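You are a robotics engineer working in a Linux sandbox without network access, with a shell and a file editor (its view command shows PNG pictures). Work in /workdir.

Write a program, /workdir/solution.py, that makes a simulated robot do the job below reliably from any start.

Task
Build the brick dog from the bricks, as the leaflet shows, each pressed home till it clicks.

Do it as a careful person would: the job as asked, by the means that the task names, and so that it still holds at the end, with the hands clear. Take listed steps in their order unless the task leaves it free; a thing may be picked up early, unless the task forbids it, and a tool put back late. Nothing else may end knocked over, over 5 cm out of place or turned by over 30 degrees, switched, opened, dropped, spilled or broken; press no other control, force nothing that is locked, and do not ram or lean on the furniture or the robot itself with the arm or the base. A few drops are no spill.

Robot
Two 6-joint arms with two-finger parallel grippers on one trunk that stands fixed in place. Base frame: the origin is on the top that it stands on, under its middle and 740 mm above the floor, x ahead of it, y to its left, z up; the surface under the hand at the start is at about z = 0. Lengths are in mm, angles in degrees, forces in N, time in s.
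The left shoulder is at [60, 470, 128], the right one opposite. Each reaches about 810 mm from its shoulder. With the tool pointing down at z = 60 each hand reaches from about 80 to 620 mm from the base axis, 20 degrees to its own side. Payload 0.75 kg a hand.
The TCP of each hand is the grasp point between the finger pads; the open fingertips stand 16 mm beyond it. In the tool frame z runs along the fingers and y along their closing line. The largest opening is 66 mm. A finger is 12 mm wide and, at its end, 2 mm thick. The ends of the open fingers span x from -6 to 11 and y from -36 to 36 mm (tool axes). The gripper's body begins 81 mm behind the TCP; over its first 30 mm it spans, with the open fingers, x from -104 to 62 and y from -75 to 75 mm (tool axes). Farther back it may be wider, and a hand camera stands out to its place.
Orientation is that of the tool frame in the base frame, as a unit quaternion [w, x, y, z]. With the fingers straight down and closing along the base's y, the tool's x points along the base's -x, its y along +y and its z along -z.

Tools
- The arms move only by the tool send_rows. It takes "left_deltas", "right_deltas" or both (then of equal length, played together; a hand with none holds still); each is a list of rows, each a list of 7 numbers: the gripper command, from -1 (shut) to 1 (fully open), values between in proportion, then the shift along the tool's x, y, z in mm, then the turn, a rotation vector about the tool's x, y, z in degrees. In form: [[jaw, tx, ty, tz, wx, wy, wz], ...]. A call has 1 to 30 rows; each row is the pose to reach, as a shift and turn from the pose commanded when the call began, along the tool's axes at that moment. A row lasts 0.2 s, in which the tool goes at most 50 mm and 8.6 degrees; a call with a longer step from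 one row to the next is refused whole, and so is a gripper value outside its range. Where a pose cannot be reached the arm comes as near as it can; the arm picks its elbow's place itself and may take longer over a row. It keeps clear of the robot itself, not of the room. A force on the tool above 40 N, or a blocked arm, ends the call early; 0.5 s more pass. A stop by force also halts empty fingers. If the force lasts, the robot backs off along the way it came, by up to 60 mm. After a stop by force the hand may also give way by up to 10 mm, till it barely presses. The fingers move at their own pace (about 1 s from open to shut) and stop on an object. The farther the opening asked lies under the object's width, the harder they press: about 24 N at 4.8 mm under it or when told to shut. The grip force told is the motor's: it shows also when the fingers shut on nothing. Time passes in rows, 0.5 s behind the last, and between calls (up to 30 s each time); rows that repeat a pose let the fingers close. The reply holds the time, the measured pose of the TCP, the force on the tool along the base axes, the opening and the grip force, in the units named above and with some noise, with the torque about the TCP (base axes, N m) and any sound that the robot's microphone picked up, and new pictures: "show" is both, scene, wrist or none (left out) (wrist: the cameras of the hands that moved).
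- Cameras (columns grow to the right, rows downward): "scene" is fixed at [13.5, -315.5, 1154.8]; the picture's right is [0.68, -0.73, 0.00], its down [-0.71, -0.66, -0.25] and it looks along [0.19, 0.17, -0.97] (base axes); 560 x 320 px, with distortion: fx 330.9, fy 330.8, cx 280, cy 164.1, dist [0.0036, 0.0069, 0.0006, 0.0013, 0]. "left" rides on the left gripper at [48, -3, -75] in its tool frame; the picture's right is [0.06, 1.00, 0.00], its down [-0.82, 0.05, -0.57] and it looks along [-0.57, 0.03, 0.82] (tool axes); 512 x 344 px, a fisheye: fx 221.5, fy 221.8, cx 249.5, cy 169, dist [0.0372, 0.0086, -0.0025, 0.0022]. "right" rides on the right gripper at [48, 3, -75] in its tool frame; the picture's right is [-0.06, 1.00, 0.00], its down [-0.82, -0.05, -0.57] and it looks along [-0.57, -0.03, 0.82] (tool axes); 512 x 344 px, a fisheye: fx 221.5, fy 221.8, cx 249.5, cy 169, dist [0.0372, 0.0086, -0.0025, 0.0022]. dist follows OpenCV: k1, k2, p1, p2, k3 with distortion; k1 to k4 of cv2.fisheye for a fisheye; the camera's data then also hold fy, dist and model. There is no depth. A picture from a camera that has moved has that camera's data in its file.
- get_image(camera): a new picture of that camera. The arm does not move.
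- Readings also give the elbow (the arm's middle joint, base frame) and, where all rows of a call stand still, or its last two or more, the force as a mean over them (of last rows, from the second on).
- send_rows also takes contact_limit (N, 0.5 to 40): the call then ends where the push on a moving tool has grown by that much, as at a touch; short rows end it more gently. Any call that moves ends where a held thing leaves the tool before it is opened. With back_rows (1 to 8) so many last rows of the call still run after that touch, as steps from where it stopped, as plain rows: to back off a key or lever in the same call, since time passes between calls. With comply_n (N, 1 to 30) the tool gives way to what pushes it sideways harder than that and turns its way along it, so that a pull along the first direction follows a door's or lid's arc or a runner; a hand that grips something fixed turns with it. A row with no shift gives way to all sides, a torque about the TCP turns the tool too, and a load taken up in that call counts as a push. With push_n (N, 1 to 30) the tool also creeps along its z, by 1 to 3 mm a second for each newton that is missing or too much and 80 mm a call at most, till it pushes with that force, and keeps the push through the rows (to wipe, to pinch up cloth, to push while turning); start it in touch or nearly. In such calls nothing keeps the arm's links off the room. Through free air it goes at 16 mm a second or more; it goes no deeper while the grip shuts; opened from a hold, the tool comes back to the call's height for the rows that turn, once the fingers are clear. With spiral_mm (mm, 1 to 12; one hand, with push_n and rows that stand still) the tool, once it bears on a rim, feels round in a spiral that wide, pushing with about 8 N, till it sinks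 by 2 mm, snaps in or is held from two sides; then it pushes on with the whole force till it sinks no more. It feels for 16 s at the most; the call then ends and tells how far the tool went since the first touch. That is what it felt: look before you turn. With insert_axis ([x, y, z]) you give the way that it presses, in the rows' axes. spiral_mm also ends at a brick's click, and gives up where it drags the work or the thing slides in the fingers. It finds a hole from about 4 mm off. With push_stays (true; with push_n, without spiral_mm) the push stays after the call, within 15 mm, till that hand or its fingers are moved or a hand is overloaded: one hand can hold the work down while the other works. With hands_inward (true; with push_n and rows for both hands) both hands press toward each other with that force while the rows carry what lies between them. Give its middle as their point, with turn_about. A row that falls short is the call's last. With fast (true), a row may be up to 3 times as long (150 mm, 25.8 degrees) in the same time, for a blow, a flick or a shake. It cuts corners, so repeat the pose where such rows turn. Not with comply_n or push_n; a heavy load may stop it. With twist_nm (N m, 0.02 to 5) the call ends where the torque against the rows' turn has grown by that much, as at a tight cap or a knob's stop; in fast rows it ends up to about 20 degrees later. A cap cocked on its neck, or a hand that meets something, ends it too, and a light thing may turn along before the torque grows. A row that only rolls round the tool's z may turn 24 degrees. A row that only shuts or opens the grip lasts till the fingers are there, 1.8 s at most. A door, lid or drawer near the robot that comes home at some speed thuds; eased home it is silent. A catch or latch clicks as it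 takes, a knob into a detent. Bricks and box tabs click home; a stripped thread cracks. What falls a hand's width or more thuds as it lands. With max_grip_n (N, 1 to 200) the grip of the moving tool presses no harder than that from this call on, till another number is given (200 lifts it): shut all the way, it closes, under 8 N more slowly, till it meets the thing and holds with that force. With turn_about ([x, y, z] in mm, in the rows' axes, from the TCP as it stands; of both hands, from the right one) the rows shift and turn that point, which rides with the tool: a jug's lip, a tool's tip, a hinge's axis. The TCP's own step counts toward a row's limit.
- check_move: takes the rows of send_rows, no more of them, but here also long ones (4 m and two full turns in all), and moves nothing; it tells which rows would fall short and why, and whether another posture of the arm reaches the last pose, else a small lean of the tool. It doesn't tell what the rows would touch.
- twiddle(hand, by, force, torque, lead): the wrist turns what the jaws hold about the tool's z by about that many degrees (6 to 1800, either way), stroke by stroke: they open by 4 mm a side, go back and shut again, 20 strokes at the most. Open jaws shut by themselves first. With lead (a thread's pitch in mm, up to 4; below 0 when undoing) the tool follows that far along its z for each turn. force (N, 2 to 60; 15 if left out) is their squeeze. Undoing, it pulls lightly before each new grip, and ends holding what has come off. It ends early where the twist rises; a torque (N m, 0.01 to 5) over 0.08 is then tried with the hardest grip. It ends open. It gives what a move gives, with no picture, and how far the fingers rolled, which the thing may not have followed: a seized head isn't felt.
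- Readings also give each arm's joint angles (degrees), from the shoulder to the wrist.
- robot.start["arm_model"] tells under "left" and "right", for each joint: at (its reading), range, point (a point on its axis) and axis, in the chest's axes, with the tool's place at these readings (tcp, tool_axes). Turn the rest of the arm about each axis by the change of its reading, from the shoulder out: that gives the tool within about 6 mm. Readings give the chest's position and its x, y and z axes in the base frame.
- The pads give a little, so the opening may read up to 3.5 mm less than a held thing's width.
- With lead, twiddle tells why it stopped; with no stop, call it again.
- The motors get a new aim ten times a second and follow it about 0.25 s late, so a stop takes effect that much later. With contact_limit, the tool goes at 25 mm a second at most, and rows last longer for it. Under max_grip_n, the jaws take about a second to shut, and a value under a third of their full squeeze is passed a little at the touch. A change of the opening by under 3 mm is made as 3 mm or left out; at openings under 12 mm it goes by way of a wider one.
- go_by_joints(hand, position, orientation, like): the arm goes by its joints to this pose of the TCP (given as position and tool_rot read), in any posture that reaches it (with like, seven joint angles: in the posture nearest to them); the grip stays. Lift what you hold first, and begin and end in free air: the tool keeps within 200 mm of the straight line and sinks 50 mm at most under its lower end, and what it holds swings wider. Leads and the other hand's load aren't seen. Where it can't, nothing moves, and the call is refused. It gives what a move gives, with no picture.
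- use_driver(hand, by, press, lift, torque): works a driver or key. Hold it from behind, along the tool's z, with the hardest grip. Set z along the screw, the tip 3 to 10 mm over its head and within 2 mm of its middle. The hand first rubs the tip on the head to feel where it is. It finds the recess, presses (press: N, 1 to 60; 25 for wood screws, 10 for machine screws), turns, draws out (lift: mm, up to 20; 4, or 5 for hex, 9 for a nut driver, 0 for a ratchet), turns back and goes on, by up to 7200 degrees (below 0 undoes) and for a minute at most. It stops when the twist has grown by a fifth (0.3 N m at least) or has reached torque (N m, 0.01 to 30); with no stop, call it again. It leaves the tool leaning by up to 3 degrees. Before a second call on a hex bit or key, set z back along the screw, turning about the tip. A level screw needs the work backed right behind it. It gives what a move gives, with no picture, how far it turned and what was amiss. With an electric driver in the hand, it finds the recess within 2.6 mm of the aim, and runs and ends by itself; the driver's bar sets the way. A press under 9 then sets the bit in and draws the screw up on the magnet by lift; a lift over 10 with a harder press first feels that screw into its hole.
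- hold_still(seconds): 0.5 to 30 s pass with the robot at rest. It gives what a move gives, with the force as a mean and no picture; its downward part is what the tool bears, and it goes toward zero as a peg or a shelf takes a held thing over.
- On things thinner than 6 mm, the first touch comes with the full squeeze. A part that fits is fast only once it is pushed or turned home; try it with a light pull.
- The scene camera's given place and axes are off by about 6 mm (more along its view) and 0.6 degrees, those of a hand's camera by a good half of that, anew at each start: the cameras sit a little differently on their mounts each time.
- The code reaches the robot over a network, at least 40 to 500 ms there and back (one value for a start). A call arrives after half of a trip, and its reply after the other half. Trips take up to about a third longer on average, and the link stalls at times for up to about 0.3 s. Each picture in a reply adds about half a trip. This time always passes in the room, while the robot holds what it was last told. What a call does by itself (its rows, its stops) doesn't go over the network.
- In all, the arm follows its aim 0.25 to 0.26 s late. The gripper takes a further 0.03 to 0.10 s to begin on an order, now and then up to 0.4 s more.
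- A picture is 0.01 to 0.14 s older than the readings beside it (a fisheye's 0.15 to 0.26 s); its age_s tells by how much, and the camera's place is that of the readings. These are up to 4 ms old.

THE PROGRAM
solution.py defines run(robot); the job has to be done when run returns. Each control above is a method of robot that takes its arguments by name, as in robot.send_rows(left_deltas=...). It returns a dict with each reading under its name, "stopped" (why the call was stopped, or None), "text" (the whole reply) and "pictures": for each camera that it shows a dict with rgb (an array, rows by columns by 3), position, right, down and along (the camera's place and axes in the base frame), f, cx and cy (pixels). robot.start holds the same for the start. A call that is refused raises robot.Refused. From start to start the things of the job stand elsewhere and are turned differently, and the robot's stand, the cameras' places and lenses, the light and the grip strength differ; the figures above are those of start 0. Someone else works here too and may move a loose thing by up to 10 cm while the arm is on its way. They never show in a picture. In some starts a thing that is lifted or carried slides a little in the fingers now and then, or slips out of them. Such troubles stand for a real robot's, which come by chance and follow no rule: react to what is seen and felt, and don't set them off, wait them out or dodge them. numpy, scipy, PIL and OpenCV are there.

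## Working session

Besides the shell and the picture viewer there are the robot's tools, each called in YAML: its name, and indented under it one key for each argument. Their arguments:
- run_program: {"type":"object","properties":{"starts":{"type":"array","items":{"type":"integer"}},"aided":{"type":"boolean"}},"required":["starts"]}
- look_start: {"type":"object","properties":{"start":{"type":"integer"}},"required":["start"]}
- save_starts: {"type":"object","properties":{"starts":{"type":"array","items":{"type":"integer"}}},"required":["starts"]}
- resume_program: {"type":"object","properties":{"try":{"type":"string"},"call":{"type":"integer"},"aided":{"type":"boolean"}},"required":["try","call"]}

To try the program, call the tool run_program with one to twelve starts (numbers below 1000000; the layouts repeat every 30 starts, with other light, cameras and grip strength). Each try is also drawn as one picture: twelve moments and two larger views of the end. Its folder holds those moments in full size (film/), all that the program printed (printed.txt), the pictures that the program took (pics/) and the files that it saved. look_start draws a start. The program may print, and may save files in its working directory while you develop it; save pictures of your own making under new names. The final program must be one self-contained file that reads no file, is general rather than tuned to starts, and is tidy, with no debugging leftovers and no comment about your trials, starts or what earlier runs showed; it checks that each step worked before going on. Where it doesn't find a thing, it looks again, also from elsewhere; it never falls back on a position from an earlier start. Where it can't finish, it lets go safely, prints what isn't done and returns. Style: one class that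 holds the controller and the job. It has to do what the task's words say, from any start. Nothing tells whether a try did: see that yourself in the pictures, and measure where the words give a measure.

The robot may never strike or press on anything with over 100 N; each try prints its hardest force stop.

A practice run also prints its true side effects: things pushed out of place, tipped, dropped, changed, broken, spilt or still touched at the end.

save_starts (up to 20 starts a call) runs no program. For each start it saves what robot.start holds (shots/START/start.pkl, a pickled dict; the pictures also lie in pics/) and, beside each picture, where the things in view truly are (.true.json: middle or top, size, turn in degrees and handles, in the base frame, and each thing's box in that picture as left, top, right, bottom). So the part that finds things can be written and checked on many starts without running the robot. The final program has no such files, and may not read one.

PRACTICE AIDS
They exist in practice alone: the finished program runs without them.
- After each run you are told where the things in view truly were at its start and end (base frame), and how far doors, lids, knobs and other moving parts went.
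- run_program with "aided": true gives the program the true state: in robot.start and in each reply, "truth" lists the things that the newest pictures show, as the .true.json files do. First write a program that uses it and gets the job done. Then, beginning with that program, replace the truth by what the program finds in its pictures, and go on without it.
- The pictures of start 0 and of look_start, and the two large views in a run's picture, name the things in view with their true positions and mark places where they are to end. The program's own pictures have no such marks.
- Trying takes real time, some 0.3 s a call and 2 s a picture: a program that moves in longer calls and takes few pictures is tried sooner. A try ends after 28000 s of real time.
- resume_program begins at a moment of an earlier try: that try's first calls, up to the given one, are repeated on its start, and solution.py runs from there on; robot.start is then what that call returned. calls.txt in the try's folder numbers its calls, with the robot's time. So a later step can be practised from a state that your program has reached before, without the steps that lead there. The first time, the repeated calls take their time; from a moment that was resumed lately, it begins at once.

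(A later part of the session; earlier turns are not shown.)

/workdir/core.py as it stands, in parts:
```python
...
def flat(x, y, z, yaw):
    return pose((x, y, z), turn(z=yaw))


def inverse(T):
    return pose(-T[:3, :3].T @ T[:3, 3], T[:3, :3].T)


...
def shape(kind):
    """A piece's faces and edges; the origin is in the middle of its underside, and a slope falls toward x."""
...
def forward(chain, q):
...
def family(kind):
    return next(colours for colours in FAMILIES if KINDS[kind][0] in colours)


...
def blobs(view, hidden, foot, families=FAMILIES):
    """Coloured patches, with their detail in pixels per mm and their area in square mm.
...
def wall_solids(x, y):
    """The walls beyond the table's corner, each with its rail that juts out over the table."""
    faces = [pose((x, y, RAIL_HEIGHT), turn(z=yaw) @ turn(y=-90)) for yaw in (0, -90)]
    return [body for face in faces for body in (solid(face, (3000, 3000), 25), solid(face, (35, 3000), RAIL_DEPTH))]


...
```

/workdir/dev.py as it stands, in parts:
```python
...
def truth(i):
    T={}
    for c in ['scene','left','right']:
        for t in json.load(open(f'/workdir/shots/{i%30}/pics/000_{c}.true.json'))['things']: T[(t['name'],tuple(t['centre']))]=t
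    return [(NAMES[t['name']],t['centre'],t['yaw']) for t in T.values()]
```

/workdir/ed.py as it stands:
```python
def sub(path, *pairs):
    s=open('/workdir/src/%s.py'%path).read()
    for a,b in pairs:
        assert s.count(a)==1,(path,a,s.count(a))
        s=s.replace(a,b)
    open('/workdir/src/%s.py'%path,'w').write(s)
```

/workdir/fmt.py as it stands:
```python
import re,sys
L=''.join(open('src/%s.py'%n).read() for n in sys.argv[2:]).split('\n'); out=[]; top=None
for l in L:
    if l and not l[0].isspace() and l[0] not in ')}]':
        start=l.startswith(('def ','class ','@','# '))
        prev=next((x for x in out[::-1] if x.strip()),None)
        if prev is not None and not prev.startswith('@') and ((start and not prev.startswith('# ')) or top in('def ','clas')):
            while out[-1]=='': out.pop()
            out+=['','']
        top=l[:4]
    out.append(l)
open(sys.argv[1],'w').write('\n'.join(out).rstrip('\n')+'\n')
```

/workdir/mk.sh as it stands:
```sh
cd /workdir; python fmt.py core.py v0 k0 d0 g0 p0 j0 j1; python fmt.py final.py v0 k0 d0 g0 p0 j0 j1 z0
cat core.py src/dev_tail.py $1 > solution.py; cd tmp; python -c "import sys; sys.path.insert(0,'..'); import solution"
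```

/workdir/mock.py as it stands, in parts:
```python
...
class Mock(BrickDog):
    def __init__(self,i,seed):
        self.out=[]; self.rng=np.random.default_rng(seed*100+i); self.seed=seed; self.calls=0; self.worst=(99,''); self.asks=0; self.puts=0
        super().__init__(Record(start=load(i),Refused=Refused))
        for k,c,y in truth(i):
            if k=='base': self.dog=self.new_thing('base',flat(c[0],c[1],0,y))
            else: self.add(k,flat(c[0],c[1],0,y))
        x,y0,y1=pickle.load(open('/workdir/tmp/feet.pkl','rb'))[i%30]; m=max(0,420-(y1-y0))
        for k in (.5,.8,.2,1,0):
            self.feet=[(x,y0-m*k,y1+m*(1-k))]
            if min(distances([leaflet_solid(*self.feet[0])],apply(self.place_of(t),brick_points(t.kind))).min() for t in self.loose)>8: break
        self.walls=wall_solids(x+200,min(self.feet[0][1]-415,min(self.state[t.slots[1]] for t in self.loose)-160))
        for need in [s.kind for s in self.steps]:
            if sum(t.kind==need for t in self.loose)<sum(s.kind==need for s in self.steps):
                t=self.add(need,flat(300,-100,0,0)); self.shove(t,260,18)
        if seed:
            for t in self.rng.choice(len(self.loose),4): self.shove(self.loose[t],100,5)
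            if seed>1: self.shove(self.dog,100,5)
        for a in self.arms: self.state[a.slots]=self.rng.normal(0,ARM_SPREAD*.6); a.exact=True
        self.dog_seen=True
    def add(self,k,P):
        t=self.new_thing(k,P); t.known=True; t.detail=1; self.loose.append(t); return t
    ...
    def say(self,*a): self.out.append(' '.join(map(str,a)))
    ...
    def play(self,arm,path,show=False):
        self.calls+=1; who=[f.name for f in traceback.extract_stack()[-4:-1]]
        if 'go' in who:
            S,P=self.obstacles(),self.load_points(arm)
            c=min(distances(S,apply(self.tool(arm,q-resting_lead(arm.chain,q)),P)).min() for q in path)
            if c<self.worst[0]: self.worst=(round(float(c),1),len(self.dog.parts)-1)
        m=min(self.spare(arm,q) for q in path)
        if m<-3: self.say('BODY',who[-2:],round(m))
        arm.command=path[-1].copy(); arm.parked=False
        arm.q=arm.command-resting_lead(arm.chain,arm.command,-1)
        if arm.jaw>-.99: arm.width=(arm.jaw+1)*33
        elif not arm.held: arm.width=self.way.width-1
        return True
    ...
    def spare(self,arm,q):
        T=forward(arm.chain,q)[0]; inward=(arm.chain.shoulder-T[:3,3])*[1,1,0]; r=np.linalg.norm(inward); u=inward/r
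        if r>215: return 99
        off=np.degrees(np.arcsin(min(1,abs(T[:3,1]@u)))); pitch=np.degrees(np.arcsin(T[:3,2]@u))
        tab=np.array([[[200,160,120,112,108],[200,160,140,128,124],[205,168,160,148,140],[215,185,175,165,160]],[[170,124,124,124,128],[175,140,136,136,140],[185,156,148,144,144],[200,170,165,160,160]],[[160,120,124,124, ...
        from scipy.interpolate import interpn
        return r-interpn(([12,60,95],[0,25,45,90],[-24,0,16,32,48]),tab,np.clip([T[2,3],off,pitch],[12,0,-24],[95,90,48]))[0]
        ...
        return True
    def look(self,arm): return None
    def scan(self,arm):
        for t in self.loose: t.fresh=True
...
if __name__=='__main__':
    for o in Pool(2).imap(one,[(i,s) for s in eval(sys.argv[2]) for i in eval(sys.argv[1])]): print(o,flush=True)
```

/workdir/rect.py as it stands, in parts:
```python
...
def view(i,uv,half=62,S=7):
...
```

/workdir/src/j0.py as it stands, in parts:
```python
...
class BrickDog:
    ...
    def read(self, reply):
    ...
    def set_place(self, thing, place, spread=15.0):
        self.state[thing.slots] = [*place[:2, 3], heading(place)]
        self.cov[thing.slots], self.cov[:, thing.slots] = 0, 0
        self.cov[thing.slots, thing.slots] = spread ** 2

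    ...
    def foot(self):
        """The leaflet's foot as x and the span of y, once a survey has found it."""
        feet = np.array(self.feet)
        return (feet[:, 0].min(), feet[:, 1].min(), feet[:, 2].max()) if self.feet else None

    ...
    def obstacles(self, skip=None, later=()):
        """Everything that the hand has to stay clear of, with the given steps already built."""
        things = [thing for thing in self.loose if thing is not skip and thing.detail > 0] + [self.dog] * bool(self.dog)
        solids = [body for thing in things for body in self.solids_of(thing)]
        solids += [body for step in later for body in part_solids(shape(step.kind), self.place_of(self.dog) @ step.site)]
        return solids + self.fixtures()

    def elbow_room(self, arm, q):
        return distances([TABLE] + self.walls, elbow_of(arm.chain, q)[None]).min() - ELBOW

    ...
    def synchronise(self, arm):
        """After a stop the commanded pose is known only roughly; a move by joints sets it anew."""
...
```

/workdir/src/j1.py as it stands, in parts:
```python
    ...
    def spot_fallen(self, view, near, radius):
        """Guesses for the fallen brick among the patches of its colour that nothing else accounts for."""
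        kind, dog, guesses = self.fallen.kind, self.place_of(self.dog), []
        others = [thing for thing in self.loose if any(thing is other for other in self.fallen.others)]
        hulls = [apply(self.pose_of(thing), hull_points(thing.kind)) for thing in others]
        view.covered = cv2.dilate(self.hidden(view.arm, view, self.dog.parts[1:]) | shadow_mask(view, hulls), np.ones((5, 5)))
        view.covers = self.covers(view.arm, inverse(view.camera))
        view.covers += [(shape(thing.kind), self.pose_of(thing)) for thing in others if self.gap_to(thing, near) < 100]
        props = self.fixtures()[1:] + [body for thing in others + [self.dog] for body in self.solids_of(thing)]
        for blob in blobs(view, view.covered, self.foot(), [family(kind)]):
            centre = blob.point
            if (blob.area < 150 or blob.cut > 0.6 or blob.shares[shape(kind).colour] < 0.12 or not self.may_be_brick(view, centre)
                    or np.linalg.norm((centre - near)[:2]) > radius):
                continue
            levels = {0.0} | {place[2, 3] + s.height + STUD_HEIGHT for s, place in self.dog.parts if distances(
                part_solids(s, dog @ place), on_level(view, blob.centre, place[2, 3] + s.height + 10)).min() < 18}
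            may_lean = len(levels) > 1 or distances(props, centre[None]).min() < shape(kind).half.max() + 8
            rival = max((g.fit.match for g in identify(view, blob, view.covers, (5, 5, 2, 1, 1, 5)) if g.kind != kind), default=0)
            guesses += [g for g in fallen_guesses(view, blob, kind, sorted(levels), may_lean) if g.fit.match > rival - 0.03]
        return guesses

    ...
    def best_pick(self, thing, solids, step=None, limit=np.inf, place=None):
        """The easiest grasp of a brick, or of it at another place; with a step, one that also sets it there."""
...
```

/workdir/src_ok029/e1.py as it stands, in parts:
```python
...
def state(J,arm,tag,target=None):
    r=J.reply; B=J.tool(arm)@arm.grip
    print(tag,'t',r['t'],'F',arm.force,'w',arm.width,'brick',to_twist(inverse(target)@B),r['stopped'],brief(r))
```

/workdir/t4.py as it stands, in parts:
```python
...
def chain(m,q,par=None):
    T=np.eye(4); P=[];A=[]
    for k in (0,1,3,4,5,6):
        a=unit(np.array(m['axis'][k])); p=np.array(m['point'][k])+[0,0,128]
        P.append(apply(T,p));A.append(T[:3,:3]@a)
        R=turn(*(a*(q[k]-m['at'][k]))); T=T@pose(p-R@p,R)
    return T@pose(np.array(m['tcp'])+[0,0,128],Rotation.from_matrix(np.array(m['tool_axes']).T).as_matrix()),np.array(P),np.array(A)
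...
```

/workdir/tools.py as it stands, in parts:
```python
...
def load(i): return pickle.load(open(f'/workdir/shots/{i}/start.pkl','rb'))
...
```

View /workdir/tmp/a.png

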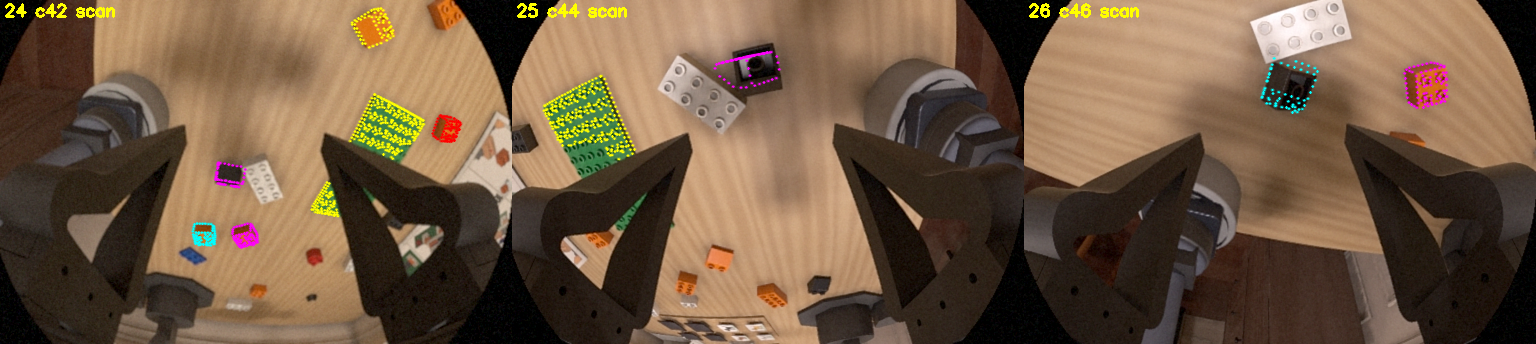

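```bash
cd /workdir && export OMP_NUM_THREADS=1 OPENBLAS_NUM_THREADS=1 && python - <<'E'
from ed import sub
sub('j1',("for blob in blobs(view, view.covered, self.foot(), [family(kind)]):","for blob in blobs(view, view.covered, self.foot(), sorted({family(kind), (shape(kind).colour,)})):"))
s=open('mock.py').read()
s=s.replace("self.walls=wall_solids(x+200,min(self.feet[0][1]-415,min(self.state[t.slots[1]] for t in self.loose)-160))","self.walls=wall_solids(x+200,-630 if i%2 or i==14 else min(-630,self.feet[0][1]-415,min(self.state[t.slots[1]] for t in self.loose)-160))\n        self.walls=wall_solids(x+200,min(inverse(self.walls[0].back)[1,3],min(self.state[t.slots[1]] for t in self.loose)-130))")
s=s.replace("        m=min(self.spare(arm,q) for q in path)","        e=min(self.elbow_room(arm,q) for q in path)\n        if e<-8: self.say('ELBOW',who[-2:],round(e))\n        m=min(self.spare(arm,q) for q in path)")
open('mock.py','w').write(s)
E
sh mk.sh; cat hm.py | head -30; timeout 570 python mock.py "range(30)" "[1]" | cut -c1-260
```

```text
from dev import *
R=pickle.load(open('tmp/hb_031_start1.pkl','rb'))+pickle.load(open('tmp/hb_031_start16.pkl','rb'))
montage([cv2.resize(r[0],(150,150)) for r in R],'tmp/a.png',10,labels=[r[1] for r in R])
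(0, 1) puts 0 asks 0 worst (99, '') cpu 4 SETBACK 0 the arm is not where it was sent x1; FAILED 
    self.park(other)
    ~~~~~~~~~^^^^^^^
  File "/workdir/core.py", line 1457, in park
    self.go(arm, self.reach(arm, down(280, 450 * arm.side, 230, 0)))
    ~~~~~~~^^^^^^^^^^^^^^^^^^^^^^^^^^^^^^^^^^^^^^^^^^^^^^^^^^^^^^^^^
  File "/workdir/core.py", line 1452, in go
    self.synchronise(arm)
    ~~~~~~~~~~~~~~~~^^^^^
  File "/workdir/core.py", line 1380, in synchronise
    self.read(self.robot.go_by_joints(hand=arm.hand, position=T[:3, 3].tolist(), orientation=[w, x, y, z],
              ^^^^^^^^^^^^^^^^^^^^^^^
AttributeError: 'types.SimpleNamespace' object has no attribute 'go_by_joints'
 x1
(1, 1) puts 0 asks 8 worst (65.7, 0) cpu 5 SETBACK 0 the arm is not where it was sent x1; FAILED 
    self.park(other)
    ~~~~~~~~~^^^^^^^
  File "/workdir/core.py", line 1457, in park
    self.go(arm, self.reach(arm, down(280, 450 * arm.side, 230, 0)))
    ~~~~~~~^^^^^^^^^^^^^^^^^^^^^^^^^^^^^^^^^^^^^^^^^^^^^^^^^^^^^^^^^
  File "/workdir/core.py", line 1452, in go
    self.synchronise(arm)
    ~~~~~~~~~~~~~~~~^^^^^
  File "/workdir/core.py", line 1380, in synchronise
    self.read(self.robot.go_by_joints(hand=arm.hand, position=T[:3, 3].tolist(), orientation=[w, x, y, z],
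              ^^^^^^^^^^^^^^^^^^^^^^^
AttributeError: 'types.SimpleNamespace' object has no attribute 'go_by_joints'
 x1
(2, 1) puts 0 asks 0 worst (94.8, 0) cpu 3 SETBACK 0 the arm is not where it was sent x1; FAILED 
    self.park(other)
    ~~~~~~~~~^^^^^^^
  File "/workdir/core.py", line 1457, in park
    self.go(arm, self.reach(arm, down(280, 450 * arm.side, 230, 0)))
    ~~~~~~~^^^^^^^^^^^^^^^^^^^^^^^^^^^^^^^^^^^^^^^^^^^^^^^^^^^^^^^^^
  File "/workdir/core.py", line 1452, in go
    self.synchronise(arm)
    ~~~~~~~~~~~~~~~~^^^^^
  File "/workdir/core.py", line 1380, in synchronise
    self.read(self.robot.go_by_joints(hand=arm.hand, position=T[:3, 3].tolist(), orientation=[w, x, y, z],
              ^^^^^^^^^^^^^^^^^^^^^^^
AttributeError: 'types.SimpleNamespace' object has no attribute 'go_by_joints'
 x1
(3, 1) puts 0 asks 76 worst (99, '') cpu 4 SETBACK 0 the arm is not where it was sent x1; FAILED 
    self.park(other)
    ~~~~~~~~~^^^^^^^
  File "/workdir/core.py", line 1457, in park
    self.go(arm, self.reach(arm, down(280, 450 * arm.side, 230, 0)))
    ~~~~~~~^^^^^^^^^^^^^^^^^^^^^^^^^^^^^^^^^^^^^^^^^^^^^^^^^^^^^^^^^
  File "/workdir/core.py", line 1452, in go
    self.synchronise(arm)
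    ~~~~~~~~~~~~~~~~^^^^^
  File "/workdir/core.py", line 1380, in synchronise
    self.read(self.robot.go_by_joints(hand=arm.hand, position=T[:3, 3].tolist(), orientation=[w, x, y, z],
              ^^^^^^^^^^^^^^^^^^^^^^^
AttributeError: 'types.SimpleNamespace' object has no attribute 'go_by_joints'
 x1
(4, 1) puts 0 asks 49 worst (99, '') cpu 3 SETBACK 0 the arm is not where it was sent x1; FAILED 
    self.park(other)
    ~~~~~~~~~^^^^^^^
  File "/workdir/core.py", line 1457, in park
    self.go(arm, self.reach(arm, down(280, 450 * arm.side, 230, 0)))
    ~~~~~~~^^^^^^^^^^^^^^^^^^^^^^^^^^^^^^^^^^^^^^^^^^^^^^^^^^^^^^^^^
  File "/workdir/core.py", line 1452, in go
    self.synchronise(arm)
    ~~~~~~~~~~~~~~~~^^^^^
  File "/workdir/core.py", line 1380, in synchronise
    self.read(self.robot.go_by_joints(hand=arm.hand, position=T[:3, 3].tolist(), orientation=[w, x, y, z],
              ^^^^^^^^^^^^^^^^^^^^^^^
AttributeError: 'types.SimpleNamespace' object has no attribute 'go_by_joints'
 x1
(5, 1) puts 0 asks 0 worst (99, '') cpu 3 SETBACK 0 the arm is not where it was sent x1; FAILED 
    self.park(other)
    ~~~~~~~~~^^^^^^^
  File "/workdir/core.py", line 1457, in park
    self.go(arm, self.reach(arm, down(280, 450 * arm.side, 230, 0)))
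    ~~~~~~~^^^^^^^^^^^^^^^^^^^^^^^^^^^^^^^^^^^^^^^^^^^^^^^^^^^^^^^^^
  File "/workdir/core.py", line 1452, in go
    self.synchronise(arm)
    ~~~~~~~~~~~~~~~~^^^^^
  File "/workdir/core.py", line 1380, in synchronise
    self.read(self.robot.go_by_joints(hand=arm.hand, position=T[:3, 3].tolist(), orientation=[w, x, y, z],
              ^^^^^^^^^^^^^^^^^^^^^^^
AttributeError: 'types.SimpleNamespace' object has no attribute 'go_by_joints'
 x1
(6, 1) puts 0 asks 0 worst (99, '') cpu 3 SETBACK 0 the arm is not where it was sent x1; FAILED 
    self.park(other)
    ~~~~~~~~~^^^^^^^
  File "/workdir/core.py", line 1457, in park
    self.go(arm, self.reach(arm, down(280, 450 * arm.side, 230, 0)))
    ~~~~~~~^^^^^^^^^^^^^^^^^^^^^^^^^^^^^^^^^^^^^^^^^^^^^^^^^^^^^^^^^
  File "/workdir/core.py", line 1452, in go
    self.synchronise(arm)
    ~~~~~~~~~~~~~~~~^^^^^
  File "/workdir/core.py", line 1380, in synchronise
    self.read(self.robot.go_by_joints(hand=arm.hand, position=T[:3, 3].tolist(), orientation=[w, x, y, z],
              ^^^^^^^^^^^^^^^^^^^^^^^
AttributeError: 'types.SimpleNamespace' object has no attribute 'go_by_joints'
 x1
(7, 1) puts 0 asks 0 worst (99, '') cpu 3 SETBACK 0 the arm is not where it was sent x1; FAILED 
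    self.park(other)
    ~~~~~~~~~^^^^^^^
  File "/workdir/core.py", line 1457, in park
    self.go(arm, self.reach(arm, down(280, 450 * arm.side, 230, 0)))
    ~~~~~~~^^^^^^^^^^^^^^^^^^^^^^^^^^^^^^^^^^^^^^^^^^^^^^^^^^^^^^^^^
  File "/workdir/core.py", line 1452, in go
    self.synchronise(arm)
    ~~~~~~~~~~~~~~~~^^^^^
  File "/workdir/core.py", line 1380, in synchronise
    self.read(self.robot.go_by_joints(hand=arm.hand, position=T[:3, 3].tolist(), orientation=[w, x, y, z],
              ^^^^^^^^^^^^^^^^^^^^^^^
AttributeError: 'types.SimpleNamespace' object has no attribute 'go_by_joints'
 x1
(8, 1) puts 0 asks 0 worst (48.9, 0) cpu 2 SETBACK 0 the arm is not where it was sent x1; FAILED 
    self.park(other)
    ~~~~~~~~~^^^^^^^
  File "/workdir/core.py", line 1457, in park
    self.go(arm, self.reach(arm, down(280, 450 * arm.side, 230, 0)))
    ~~~~~~~^^^^^^^^^^^^^^^^^^^^^^^^^^^^^^^^^^^^^^^^^^^^^^^^^^^^^^^^^
  File "/workdir/core.py", line 1452, in go
    self.synchronise(arm)
    ~~~~~~~~~~~~~~~~^^^^^
  File "/workdir/core.py", line 1380, in synchronise
    self.read(self.robot.go_by_joints(hand=arm.hand, position=T[:3, 3].tolist(), orientation=[w, x, y, z],
              ^^^^^^^^^^^^^^^^^^^^^^^
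AttributeError: 'types.SimpleNamespace' object has no attribute 'go_by_joints'
 x1
(9, 1) puts 0 asks 10 worst (99, '') cpu 3 SETBACK 0 the arm is not where it was sent x1; FAILED 
    self.park(other)
    ~~~~~~~~~^^^^^^^
  File "/workdir/core.py", line 1457, in park
    self.go(arm, self.reach(arm, down(280, 450 * arm.side, 230, 0)))
    ~~~~~~~^^^^^^^^^^^^^^^^^^^^^^^^^^^^^^^^^^^^^^^^^^^^^^^^^^^^^^^^^
  File "/workdir/core.py", line 1452, in go
    self.synchronise(arm)
    ~~~~~~~~~~~~~~~~^^^^^
  File "/workdir/core.py", line 1380, in synchronise
    self.read(self.robot.go_by_joints(hand=arm.hand, position=T[:3, 3].tolist(), orientation=[w, x, y, z],
              ^^^^^^^^^^^^^^^^^^^^^^^
AttributeError: 'types.SimpleNamespace' object has no attribute 'go_by_joints'
 x1
(10, 1) puts 0 asks 0 worst (99, '') cpu 2 SETBACK 0 the arm is not where it was sent x1; FAILED 
    self.park(other)
    ~~~~~~~~~^^^^^^^
  File "/workdir/core.py", line 1457, in park
    self.go(arm, self.reach(arm, down(280, 450 * arm.side, 230, 0)))
    ~~~~~~~^^^^^^^^^^^^^^^^^^^^^^^^^^^^^^^^^^^^^^^^^^^^^^^^^^^^^^^^^
  File "/workdir/core.py", line 1452, in go
    self.synchronise(arm)
    ~~~~~~~~~~~~~~~~^^^^^
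  File "/workdir/core.py", line 1380, in synchronise
    self.read(self.robot.go_by_joints(hand=arm.hand, position=T[:3, 3].tolist(), orientation=[w, x, y, z],
              ^^^^^^^^^^^^^^^^^^^^^^^
AttributeError: 'types.SimpleNamespace' object has no attribute 'go_by_joints'
 x1
(11, 1) puts 0 asks 8 worst (99, '') cpu 2 SETBACK 0 the arm is not where it was sent x1; FAILED 
    self.park(other)
    ~~~~~~~~~^^^^^^^
  File "/workdir/core.py", line 1457, in park
    self.go(arm, self.reach(arm, down(280, 450 * arm.side, 230, 0)))
    ~~~~~~~^^^^^^^^^^^^^^^^^^^^^^^^^^^^^^^^^^^^^^^^^^^^^^^^^^^^^^^^^
  File "/workdir/core.py", line 1452, in go
    self.synchronise(arm)
    ~~~~~~~~~~~~~~~~^^^^^
  File "/workdir/core.py", line 1380, in synchronise
    self.read(self.robot.go_by_joints(hand=arm.hand, position=T[:3, 3].tolist(), orientation=[w, x, y, z],
              ^^^^^^^^^^^^^^^^^^^^^^^
AttributeError: 'types.SimpleNamespace' object has no attribute 'go_by_joints'
 x1
(12, 1) puts 0 asks 33 worst (94.1, 0) cpu 3 SETBACK 0 the arm is not where it was sent x1; FAILED 
    self.park(other)
    ~~~~~~~~~^^^^^^^
  File "/workdir/core.py", line 1457, in park
    self.go(arm, self.reach(arm, down(280, 450 * arm.side, 230, 0)))
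    ~~~~~~~^^^^^^^^^^^^^^^^^^^^^^^^^^^^^^^^^^^^^^^^^^^^^^^^^^^^^^^^^
  File "/workdir/core.py", line 1452, in go
    self.synchronise(arm)
    ~~~~~~~~~~~~~~~~^^^^^
  File "/workdir/core.py", line 1380, in synchronise
    self.read(self.robot.go_by_joints(hand=arm.hand, position=T[:3, 3].tolist(), orientation=[w, x, y, z],
              ^^^^^^^^^^^^^^^^^^^^^^^
AttributeError: 'types.SimpleNamespace' object has no attribute 'go_by_joints'
 x1
(13, 1) puts 0 asks 16 worst (99, '') cpu 2 SETBACK 0 the arm is not where it was sent x1; FAILED 
    self.park(other)
    ~~~~~~~~~^^^^^^^
  File "/workdir/core.py", line 1457, in park
    self.go(arm, self.reach(arm, down(280, 450 * arm.side, 230, 0)))
    ~~~~~~~^^^^^^^^^^^^^^^^^^^^^^^^^^^^^^^^^^^^^^^^^^^^^^^^^^^^^^^^^
  File "/workdir/core.py", line 1452, in go
    self.synchronise(arm)
    ~~~~~~~~~~~~~~~~^^^^^
  File "/workdir/core.py", line 1380, in synchronise
    self.read(self.robot.go_by_joints(hand=arm.hand, position=T[:3, 3].tolist(), orientation=[w, x, y, z],
              ^^^^^^^^^^^^^^^^^^^^^^^
AttributeError: 'types.SimpleNamespace' object has no attribute 'go_by_joints'
 x1
(14, 1) puts 0 asks 0 worst (99, '') cpu 4 SETBACK 0 the arm is not where it was sent x1; FAILED 
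    self.park(other)
    ~~~~~~~~~^^^^^^^
  File "/workdir/core.py", line 1457, in park
    self.go(arm, self.reach(arm, down(280, 450 * arm.side, 230, 0)))
    ~~~~~~~^^^^^^^^^^^^^^^^^^^^^^^^^^^^^^^^^^^^^^^^^^^^^^^^^^^^^^^^^
  File "/workdir/core.py", line 1452, in go
    self.synchronise(arm)
    ~~~~~~~~~~~~~~~~^^^^^
  File "/workdir/core.py", line 1380, in synchronise
    self.read(self.robot.go_by_joints(hand=arm.hand, position=T[:3, 3].tolist(), orientation=[w, x, y, z],
              ^^^^^^^^^^^^^^^^^^^^^^^
AttributeError: 'types.SimpleNamespace' object has no attribute 'go_by_joints'
 x1
(15, 1) puts 0 asks 0 worst (99, '') cpu 3 SETBACK 0 the arm is not where it was sent x1; FAILED 
    self.park(other)
    ~~~~~~~~~^^^^^^^
  File "/workdir/core.py", line 1457, in park
    self.go(arm, self.reach(arm, down(280, 450 * arm.side, 230, 0)))
    ~~~~~~~^^^^^^^^^^^^^^^^^^^^^^^^^^^^^^^^^^^^^^^^^^^^^^^^^^^^^^^^^
  File "/workdir/core.py", line 1452, in go
    self.synchronise(arm)
    ~~~~~~~~~~~~~~~~^^^^^
  File "/workdir/core.py", line 1380, in synchronise
    self.read(self.robot.go_by_joints(hand=arm.hand, position=T[:3, 3].tolist(), orientation=[w, x, y, z],
              ^^^^^^^^^^^^^^^^^^^^^^^
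AttributeError: 'types.SimpleNamespace' object has no attribute 'go_by_joints'
 x1
(16, 1) puts 0 asks 0 worst (99, '') cpu 2 SETBACK 0 the arm is not where it was sent x1; FAILED 
    self.park(other)
    ~~~~~~~~~^^^^^^^
  File "/workdir/core.py", line 1457, in park
    self.go(arm, self.reach(arm, down(280, 450 * arm.side, 230, 0)))
    ~~~~~~~^^^^^^^^^^^^^^^^^^^^^^^^^^^^^^^^^^^^^^^^^^^^^^^^^^^^^^^^^
  File "/workdir/core.py", line 1452, in go
    self.synchronise(arm)
    ~~~~~~~~~~~~~~~~^^^^^
  File "/workdir/core.py", line 1380, in synchronise
    self.read(self.robot.go_by_joints(hand=arm.hand, position=T[:3, 3].tolist(), orientation=[w, x, y, z],
              ^^^^^^^^^^^^^^^^^^^^^^^
AttributeError: 'types.SimpleNamespace' object has no attribute 'go_by_joints'
 x1
(17, 1) puts 0 asks 16 worst (99, '') cpu 3 SETBACK 0 the arm is not where it was sent x1; FAILED 
    self.park(other)
    ~~~~~~~~~^^^^^^^
  File "/workdir/core.py", line 1457, in park
    self.go(arm, self.reach(arm, down(280, 450 * arm.side, 230, 0)))
    ~~~~~~~^^^^^^^^^^^^^^^^^^^^^^^^^^^^^^^^^^^^^^^^^^^^^^^^^^^^^^^^^
  File "/workdir/core.py", line 1452, in go
    self.synchronise(arm)
    ~~~~~~~~~~~~~~~~^^^^^
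  File "/workdir/core.py", line 1380, in synchronise
    self.read(self.robot.go_by_joints(hand=arm.hand, position=T[:3, 3].tolist(), orientation=[w, x, y, z],
              ^^^^^^^^^^^^^^^^^^^^^^^
AttributeError: 'types.SimpleNamespace' object has no attribute 'go_by_joints'
 x1
(18, 1) puts 0 asks 0 worst (99, '') cpu 4 SETBACK 0 the arm is not where it was sent x1; FAILED 
    self.park(other)
    ~~~~~~~~~^^^^^^^
  File "/workdir/core.py", line 1457, in park
    self.go(arm, self.reach(arm, down(280, 450 * arm.side, 230, 0)))
    ~~~~~~~^^^^^^^^^^^^^^^^^^^^^^^^^^^^^^^^^^^^^^^^^^^^^^^^^^^^^^^^^
  File "/workdir/core.py", line 1452, in go
    self.synchronise(arm)
    ~~~~~~~~~~~~~~~~^^^^^
  File "/workdir/core.py", line 1380, in synchronise
    self.read(self.robot.go_by_joints(hand=arm.hand, position=T[:3, 3].tolist(), orientation=[w, x, y, z],
              ^^^^^^^^^^^^^^^^^^^^^^^
AttributeError: 'types.SimpleNamespace' object has no attribute 'go_by_joints'
 x1
(19, 1) puts 0 asks 0 worst (99, '') cpu 3 SETBACK 0 the arm is not where it was sent x1; FAILED 
    self.park(other)
    ~~~~~~~~~^^^^^^^
  File "/workdir/core.py", line 1457, in park
    self.go(arm, self.reach(arm, down(280, 450 * arm.side, 230, 0)))
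    ~~~~~~~^^^^^^^^^^^^^^^^^^^^^^^^^^^^^^^^^^^^^^^^^^^^^^^^^^^^^^^^^
  File "/workdir/core.py", line 1452, in go
    self.synchronise(arm)
    ~~~~~~~~~~~~~~~~^^^^^
  File "/workdir/core.py", line 1380, in synchronise
    self.read(self.robot.go_by_joints(hand=arm.hand, position=T[:3, 3].tolist(), orientation=[w, x, y, z],
              ^^^^^^^^^^^^^^^^^^^^^^^
AttributeError: 'types.SimpleNamespace' object has no attribute 'go_by_joints'
 x1
(20, 1) puts 0 asks 8 worst (99, '') cpu 3 SETBACK 0 the arm is not where it was sent x1; FAILED 
    self.park(other)
    ~~~~~~~~~^^^^^^^
  File "/workdir/core.py", line 1457, in park
    self.go(arm, self.reach(arm, down(280, 450 * arm.side, 230, 0)))
    ~~~~~~~^^^^^^^^^^^^^^^^^^^^^^^^^^^^^^^^^^^^^^^^^^^^^^^^^^^^^^^^^
  File "/workdir/core.py", line 1452, in go
    self.synchronise(arm)
    ~~~~~~~~~~~~~~~~^^^^^
  File "/workdir/core.py", line 1380, in synchronise
    self.read(self.robot.go_by_joints(hand=arm.hand, position=T[:3, 3].tolist(), orientation=[w, x, y, z],
              ^^^^^^^^^^^^^^^^^^^^^^^
AttributeError: 'types.SimpleNamespace' object has no attribute 'go_by_joints'
 x1
(21, 1) puts 0 asks 0 worst (99, '') cpu 4 SETBACK 0 the arm is not where it was sent x1; FAILED 
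    self.park(other)
    ~~~~~~~~~^^^^^^^
  File "/workdir/core.py", line 1457, in park
    self.go(arm, self.reach(arm, down(280, 450 * arm.side, 230, 0)))
    ~~~~~~~^^^^^^^^^^^^^^^^^^^^^^^^^^^^^^^^^^^^^^^^^^^^^^^^^^^^^^^^^
  File "/workdir/core.py", line 1452, in go
    self.synchronise(arm)
    ~~~~~~~~~~~~~~~~^^^^^
  File "/workdir/core.py", line 1380, in synchronise
    self.read(self.robot.go_by_joints(hand=arm.hand, position=T[:3, 3].tolist(), orientation=[w, x, y, z],
              ^^^^^^^^^^^^^^^^^^^^^^^
AttributeError: 'types.SimpleNamespace' object has no attribute 'go_by_joints'
 x1
(22, 1) puts 0 asks 0 worst (65.7, 0) cpu 6 SETBACK 0 the arm is not where it was sent x1; FAILED 
    self.park(other)
    ~~~~~~~~~^^^^^^^
  File "/workdir/core.py", line 1457, in park
    self.go(arm, self.reach(arm, down(280, 450 * arm.side, 230, 0)))
    ~~~~~~~^^^^^^^^^^^^^^^^^^^^^^^^^^^^^^^^^^^^^^^^^^^^^^^^^^^^^^^^^
  File "/workdir/core.py", line 1452, in go
    self.synchronise(arm)
    ~~~~~~~~~~~~~~~~^^^^^
  File "/workdir/core.py", line 1380, in synchronise
    self.read(self.robot.go_by_joints(hand=arm.hand, position=T[:3, 3].tolist(), orientation=[w, x, y, z],
              ^^^^^^^^^^^^^^^^^^^^^^^
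AttributeError: 'types.SimpleNamespace' object has no attribute 'go_by_joints'
 x1
(23, 1) puts 0 asks 0 worst (99, '') cpu 4 SETBACK 0 the arm is not where it was sent x1; FAILED 
    self.park(other)
    ~~~~~~~~~^^^^^^^
  File "/workdir/core.py", line 1457, in park
    self.go(arm, self.reach(arm, down(280, 450 * arm.side, 230, 0)))
    ~~~~~~~^^^^^^^^^^^^^^^^^^^^^^^^^^^^^^^^^^^^^^^^^^^^^^^^^^^^^^^^^
  File "/workdir/core.py", line 1452, in go
    self.synchronise(arm)
    ~~~~~~~~~~~~~~~~^^^^^
  File "/workdir/core.py", line 1380, in synchronise
    self.read(self.robot.go_by_joints(hand=arm.hand, position=T[:3, 3].tolist(), orientation=[w, x, y, z],
              ^^^^^^^^^^^^^^^^^^^^^^^
AttributeError: 'types.SimpleNamespace' object has no attribute 'go_by_joints'
 x1
(24, 1) puts 0 asks 12 worst (95.8, 0) cpu 4 SETBACK 0 the arm is not where it was sent x1; FAILED 
    self.park(other)
    ~~~~~~~~~^^^^^^^
  File "/workdir/core.py", line 1457, in park
    self.go(arm, self.reach(arm, down(280, 450 * arm.side, 230, 0)))
    ~~~~~~~^^^^^^^^^^^^^^^^^^^^^^^^^^^^^^^^^^^^^^^^^^^^^^^^^^^^^^^^^
  File "/workdir/core.py", line 1452, in go
    self.synchronise(arm)
    ~~~~~~~~~~~~~~~~^^^^^
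  File "/workdir/core.py", line 1380, in synchronise
    self.read(self.robot.go_by_joints(hand=arm.hand, position=T[:3, 3].tolist(), orientation=[w, x, y, z],
              ^^^^^^^^^^^^^^^^^^^^^^^
AttributeError: 'types.SimpleNamespace' object has no attribute 'go_by_joints'
 x1
(25, 1) puts 0 asks 0 worst (86.5, 0) cpu 4 SETBACK 0 the arm is not where it was sent x1; FAILED 
    self.park(other)
    ~~~~~~~~~^^^^^^^
  File "/workdir/core.py", line 1457, in park
    self.go(arm, self.reach(arm, down(280, 450 * arm.side, 230, 0)))
    ~~~~~~~^^^^^^^^^^^^^^^^^^^^^^^^^^^^^^^^^^^^^^^^^^^^^^^^^^^^^^^^^
  File "/workdir/core.py", line 1452, in go
    self.synchronise(arm)
    ~~~~~~~~~~~~~~~~^^^^^
  File "/workdir/core.py", line 1380, in synchronise
    self.read(self.robot.go_by_joints(hand=arm.hand, position=T[:3, 3].tolist(), orientation=[w, x, y, z],
              ^^^^^^^^^^^^^^^^^^^^^^^
AttributeError: 'types.SimpleNamespace' object has no attribute 'go_by_joints'
 x1
(26, 1) puts 0 asks 8 worst (99, '') cpu 4 SETBACK 0 the arm is not where it was sent x1; FAILED 
    self.park(other)
    ~~~~~~~~~^^^^^^^
  File "/workdir/core.py", line 1457, in park
    self.go(arm, self.reach(arm, down(280, 450 * arm.side, 230, 0)))
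    ~~~~~~~^^^^^^^^^^^^^^^^^^^^^^^^^^^^^^^^^^^^^^^^^^^^^^^^^^^^^^^^^
  File "/workdir/core.py", line 1452, in go
    self.synchronise(arm)
    ~~~~~~~~~~~~~~~~^^^^^
  File "/workdir/core.py", line 1380, in synchronise
    self.read(self.robot.go_by_joints(hand=arm.hand, position=T[:3, 3].tolist(), orientation=[w, x, y, z],
              ^^^^^^^^^^^^^^^^^^^^^^^
AttributeError: 'types.SimpleNamespace' object has no attribute 'go_by_joints'
 x1
(27, 1) puts 0 asks 24 worst (99, '') cpu 2 SETBACK 0 the arm is not where it was sent x1; FAILED 
    self.park(other)
    ~~~~~~~~~^^^^^^^
  File "/workdir/core.py", line 1457, in park
    self.go(arm, self.reach(arm, down(280, 450 * arm.side, 230, 0)))
    ~~~~~~~^^^^^^^^^^^^^^^^^^^^^^^^^^^^^^^^^^^^^^^^^^^^^^^^^^^^^^^^^
  File "/workdir/core.py", line 1452, in go
    self.synchronise(arm)
    ~~~~~~~~~~~~~~~~^^^^^
  File "/workdir/core.py", line 1380, in synchronise
    self.read(self.robot.go_by_joints(hand=arm.hand, position=T[:3, 3].tolist(), orientation=[w, x, y, z],
              ^^^^^^^^^^^^^^^^^^^^^^^
AttributeError: 'types.SimpleNamespace' object has no attribute 'go_by_joints'
 x1
(28, 1) puts 0 asks 8 worst (99, '') cpu 2 SETBACK 0 the arm is not where it was sent x1; FAILED 
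    self.park(other)
    ~~~~~~~~~^^^^^^^
  File "/workdir/core.py", line 1457, in park
    self.go(arm, self.reach(arm, down(280, 450 * arm.side, 230, 0)))
    ~~~~~~~^^^^^^^^^^^^^^^^^^^^^^^^^^^^^^^^^^^^^^^^^^^^^^^^^^^^^^^^^
  File "/workdir/core.py", line 1452, in go
    self.synchronise(arm)
    ~~~~~~~~~~~~~~~~^^^^^
  File "/workdir/core.py", line 1380, in synchronise
    self.read(self.robot.go_by_joints(hand=arm.hand, position=T[:3, 3].tolist(), orientation=[w, x, y, z],
              ^^^^^^^^^^^^^^^^^^^^^^^
AttributeError: 'types.SimpleNamespace' object has no attribute 'go_by_joints'
 x1
(29, 1) puts 0 asks 8 worst (99, '') cpu 3 SETBACK 0 the arm is not where it was sent x1; FAILED 
    self.park(other)
    ~~~~~~~~~^^^^^^^
  File "/workdir/core.py", line 1457, in park
    self.go(arm, self.reach(arm, down(280, 450 * arm.side, 230, 0)))
    ~~~~~~~^^^^^^^^^^^^^^^^^^^^^^^^^^^^^^^^^^^^^^^^^^^^^^^^^^^^^^^^^
  File "/workdir/core.py", line 1452, in go
    self.synchronise(arm)
    ~~~~~~~~~~~~~~~~^^^^^
  File "/workdir/core.py", line 1380, in synchronise
    self.read(self.robot.go_by_joints(hand=arm.hand, position=T[:3, 3].tolist(), orientation=[w, x, y, z],
              ^^^^^^^^^^^^^^^^^^^^^^^
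AttributeError: 'types.SimpleNamespace' object has no attribute 'go_by_joints'
 x1
```

```bash
cd /workdir && export OMP_NUM_THREADS=1 OPENBLAS_NUM_THREADS=1 && python - <<'E'
s=open('mock.py').read()
s=s.replace("        if arm.jaw>-.99:","        arm.reading=forward(arm.chain,arm.q)[0]\n        if arm.jaw>-.99:")
s=s.replace("print(o,flush=True)","print(o.replace('\\n',' ')[:230],flush=True)")
s=s.replace("    def look(self,arm): return None","    def look(self,arm): return None\n    def synchronise(self,arm): arm.exact=True")
open('mock.py','w').write(s)
E
timeout 575 python mock.py "range(30)" "[1]" > tmp/mock.txt; head -32 tmp/mock.txt
```

```text
(0, 1) puts 4 asks 81 worst (7.3, 14) cpu 28 
(1, 1) puts 1 asks 35 worst (5.0, 7) cpu 26 
(2, 1) puts 5 asks 20 worst (4.9, 14) cpu 29 
(3, 1) puts 3 asks 150 worst (7.8, 17) cpu 24 
(4, 1) puts 4 asks 277 worst (4.9, 15) cpu 24 
(5, 1) puts 3 asks 65 worst (6.7, 16) cpu 26 
(6, 1) puts 3 asks 12 worst (6.7, 14) cpu 26 
(7, 1) puts 0 asks 428 worst (6.5, 9) cpu 62 SETBACK 9 there is no way to grasp the blue plate x30; FAILED gave up on the blue plate x1
(8, 1) puts 8 asks 20 worst (7.5, 16) cpu 35 
(9, 1) puts 5 asks 222 worst (7.4, 14) cpu 29 
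(10, 1) puts 4 asks 11 worst (6.7, 11) cpu 29 
(11, 1) puts 4 asks 8 worst (6.8, 9) cpu 29 
(12, 1) puts 1 asks 249 worst (7.3, 8) cpu 24 
(13, 1) puts 2 asks 1928 worst (5.4, 15) cpu 224 SETBACK 15 there is no way to grasp the orange 2x2 x30; FAILED gave up on the orange 2x2 x1
(14, 1) puts 1 asks 176 worst (6.4, 15) cpu 27 
(15, 1) puts 2 asks 36 worst (4.8, 7) cpu 29 
(16, 1) puts 4 asks 27 worst (4.1, 7) cpu 27 
(17, 1) puts 6 asks 118 worst (2.3, 14) cpu 33 
(18, 1) puts 4 asks 4 worst (3.9, 8) cpu 74 
(19, 1) puts 3 asks 32 worst (7.4, 8) cpu 22 
(20, 1) puts 3 asks 8 worst (7.3, 16) cpu 24 
(21, 1) puts 2 asks 12 worst (4.7, 7) cpu 29 
(22, 1) puts 1 asks 33 worst (3.7, 8) cpu 30 
(23, 1) puts 5 asks 33 worst (7.1, 7) cpu 31 
(24, 1) puts 1 asks 4 worst (7.0, 17) cpu 24 
(25, 1) puts 0 asks 14 worst (5.4, 14) cpu 28 
(26, 1) puts 6 asks 28 worst (5.7, 16) cpu 33 SETBACK 16 the black slope does not find its studs x1
(27, 1) puts 4 asks 20 worst (4.1, 11) cpu 26 
(28, 1) puts 3 asks 181 worst (6.7, 17) cpu 21 
(29, 1) puts 4 asks 57 worst (4.7, 11) cpu 31 
```

```bash
cd /workdir && export OMP_NUM_THREADS=1 OPENBLAS_NUM_THREADS=1 && cat > t26.py <<'E'
from mock import *
np.set_printoptions(suppress=True,precision=0,linewidth=160)
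for i,k in ((7,'blue plate'),(13,'orange 2x2')):
    J=Mock(i,1); print(inverse(J.walls[0].back)[:3,3])
    for t in J.loose:
        if t.kind==k and not J.best_pick(t,J.obstacles(t)): print(i,k,J.state[t.slots],[np.linalg.norm(J.state[t.slots[:2]]-a.chain.shoulder[:2]) for a in J.arms])
J=Mock(14,0); print(inverse(J.walls[0].back)[:3,3]); J.loose=[]; J.set_place(J.dog,flat(300,200,0,0))
for k in ('orange 2x2','blue plate'):
  t=J.add(k,flat(0,0,0,0)); print(k,'rows x=0..220, cols y=-400..-240: yaws of 6 that fail')
  for x in range(0,221,30):
    row=[]
    for y in range(-400,-239,20):
        n=0
        if np.hypot(x-60,y+470)<120: row.append('.'); continue
        for yaw in range(0,180,30):
            J.set_place(t,flat(x,y,0,yaw)); t.banned=set(); n+=not J.best_pick(t,J.obstacles(t))
        row.append(str(n))
    print(x,' '.join(row),flush=True)
  J.loose=[]
E
timeout 570 python t26.py 2>&1 | tail -24
```

```text
[ 744. -689.  182.]
7 blue plate [ 207. -559.  -39.] [np.float64(1039.2568650523217), np.float64(171.33440170647026)]
[ 728. -701.  182.]
13 orange 2x2 [ 167. -571.  116.] [np.float64(1046.5276674127606), np.float64(147.01925228966982)]
[ 682. -630.  182.]
orange 2x2 rows x=0..220, cols y=-400..-240: yaws of 6 that fail
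0 . . 0 0 0 0 0 0 0
30 . . . 0 0 0 0 0 0
60 . . . 0 0 0 0 0 0
90 . . . 0 0 0 0 0 0
120 . . 0 0 0 0 0 0 0
150 . 0 0 0 0 0 0 0 0
180 0 0 0 0 0 0 0 0 0
210 0 0 0 0 0 0 0 0 0
blue plate rows x=0..220, cols y=-400..-240: yaws of 6 that fail
0 . . 2 0 0 0 0 0 0
30 . . . 0 0 0 0 0 0
60 . . . 0 0 0 0 0 0
90 . . . 0 0 0 0 0 0
120 . . 2 0 0 0 0 0 0
150 . 0 0 0 0 0 0 0 0
180 0 0 0 0 0 0 0 0 0
210 0 0 0 0 0 0 0 0 0
```

```bash
cd /workdir && export OMP_NUM_THREADS=1 OPENBLAS_NUM_THREADS=1 && cat > t27.py <<'E'
from mock import *
np.set_printoptions(suppress=True,precision=0,linewidth=160)
F=pickle.load(open('tmp/feet.pkl','rb'))
for i in range(30):
    P=np.array([c[:2] for k,c,y in truth(i)]); x,y0,y1=F[i]
    w=(y0+y1)/2-630 if y1-y0>390 else None
    print(i,'ymin',P[P[:,1].argmin()],'wall',w,'gap',w and round(P[:,1].min()-w),'| xmax',P[P[:,0].argmax()],'gap',round(x+210-P[:,0].max()))
E
python t27.py | column -c 170
```

```text
bash: column: command not found
Exception ignored on flushing sys.stdout:
BrokenPipeError: [Errno 32] Broken pipe
```

```bash
cd /workdir && python t27.py | paste - - | sed 's/ymin//g; s/xmax//g'
```

```text
0  [ 314. -637.] wall -766.0 gap 129 |  [ 423. -288.] gap 263	1  [ 230. -469.] wall None gap None |  [492. 328.] gap 256
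2  [ 547. -436.] wall -698.0 gap 262 |  [ 547. -436.] gap 197	3  [ 279. -610.] wall -842.0 gap 232 |  [413. 173.] gap 285
4  [ 393. -511.] wall -732.0 gap 221 |  [ 461. -404.] gap 277	5  [ 273. -553.] wall None gap None |  [536. 247.] gap 196
6  [ 244. -517.] wall None gap None |  [568. 195.] gap 190	7  [ 207. -559.] wall None gap None |  [542. 154.] gap 212
8  [ 223. -488.] wall -646.0 gap 158 |  [461. 333.] gap 211	9  [ 213. -520.] wall -802.0 gap 282 |  [ 481. -285.] gap 287
10  [ 188. -550.] wall -738.0 gap 188 |  [481. 273.] gap 275	11  [ 279. -504.] wall -662.0 gap 158 |  [ 610. -303.] gap 126
12  [ 411. -475.] wall None gap None |  [466. 222.] gap 224	13  [ 167. -571.] wall -820.0 gap 249 |  [ 419. -329.] gap 319
14  [ 509. -354.] wall -630.0 gap 276 |  [ 509. -354.] gap 183	15  [ 347. -344.] wall None gap None |  [ 501. -323.] gap 249
16  [ 395. -595.] wall -762.0 gap 167 |  [ 474. -467.] gap 266	17  [ 176. -615.] wall None gap None |  [451. -70.] gap 289
18  [ 390. -360.] wall -686.0 gap 326 |  [ 486. -212.] gap 250	19  [ 470. -513.] wall -848.0 gap 335 |  [502. 123.] gap 248
20  [ 346. -598.] wall -872.0 gap 274 |  [559. 139.] gap 201	21  [ 252. -424.] wall None gap None |  [ 453. -311.] gap 317
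22  [ 338. -417.] wall None gap None |  [498. 268.] gap 244	23  [ 294. -530.] wall -724.0 gap 194 |  [ 428. -177.] gap 322
24  [ 440. -340.] wall None gap None |  [ 440. -340.] gap 246	25  [ 312. -301.] wall -564.0 gap 263 |  [524. 319.] gap 158
26  [ 254. -445.] wall -740.0 gap 295 |  [459. 179.] gap 287	27  [ 443. -527.] wall None gap None |  [ 458. -163.] gap 292
28  [ 277. -673.] wall None gap None |  [528.  47.] gap 216	29  [ 233. -527.] wall -808.0 gap 281 |  [ 441. -252.] gap 305
```

```bash
cd /workdir && sed -i 's/for t in self.loose)-130))/for t in self.loose)-160))/' mock.py && sh mk.sh && tail -3 solution.py
```

```text
    except Exception: J.say(traceback.format_exc())
    finally: J.save()
    print('parts',J.dog and len(J.dog.parts)-1,'joints',J.joints,'sounds',J.sounds,'t',J.t,'cpu %.0f'%(time.process_time()-t0))
```

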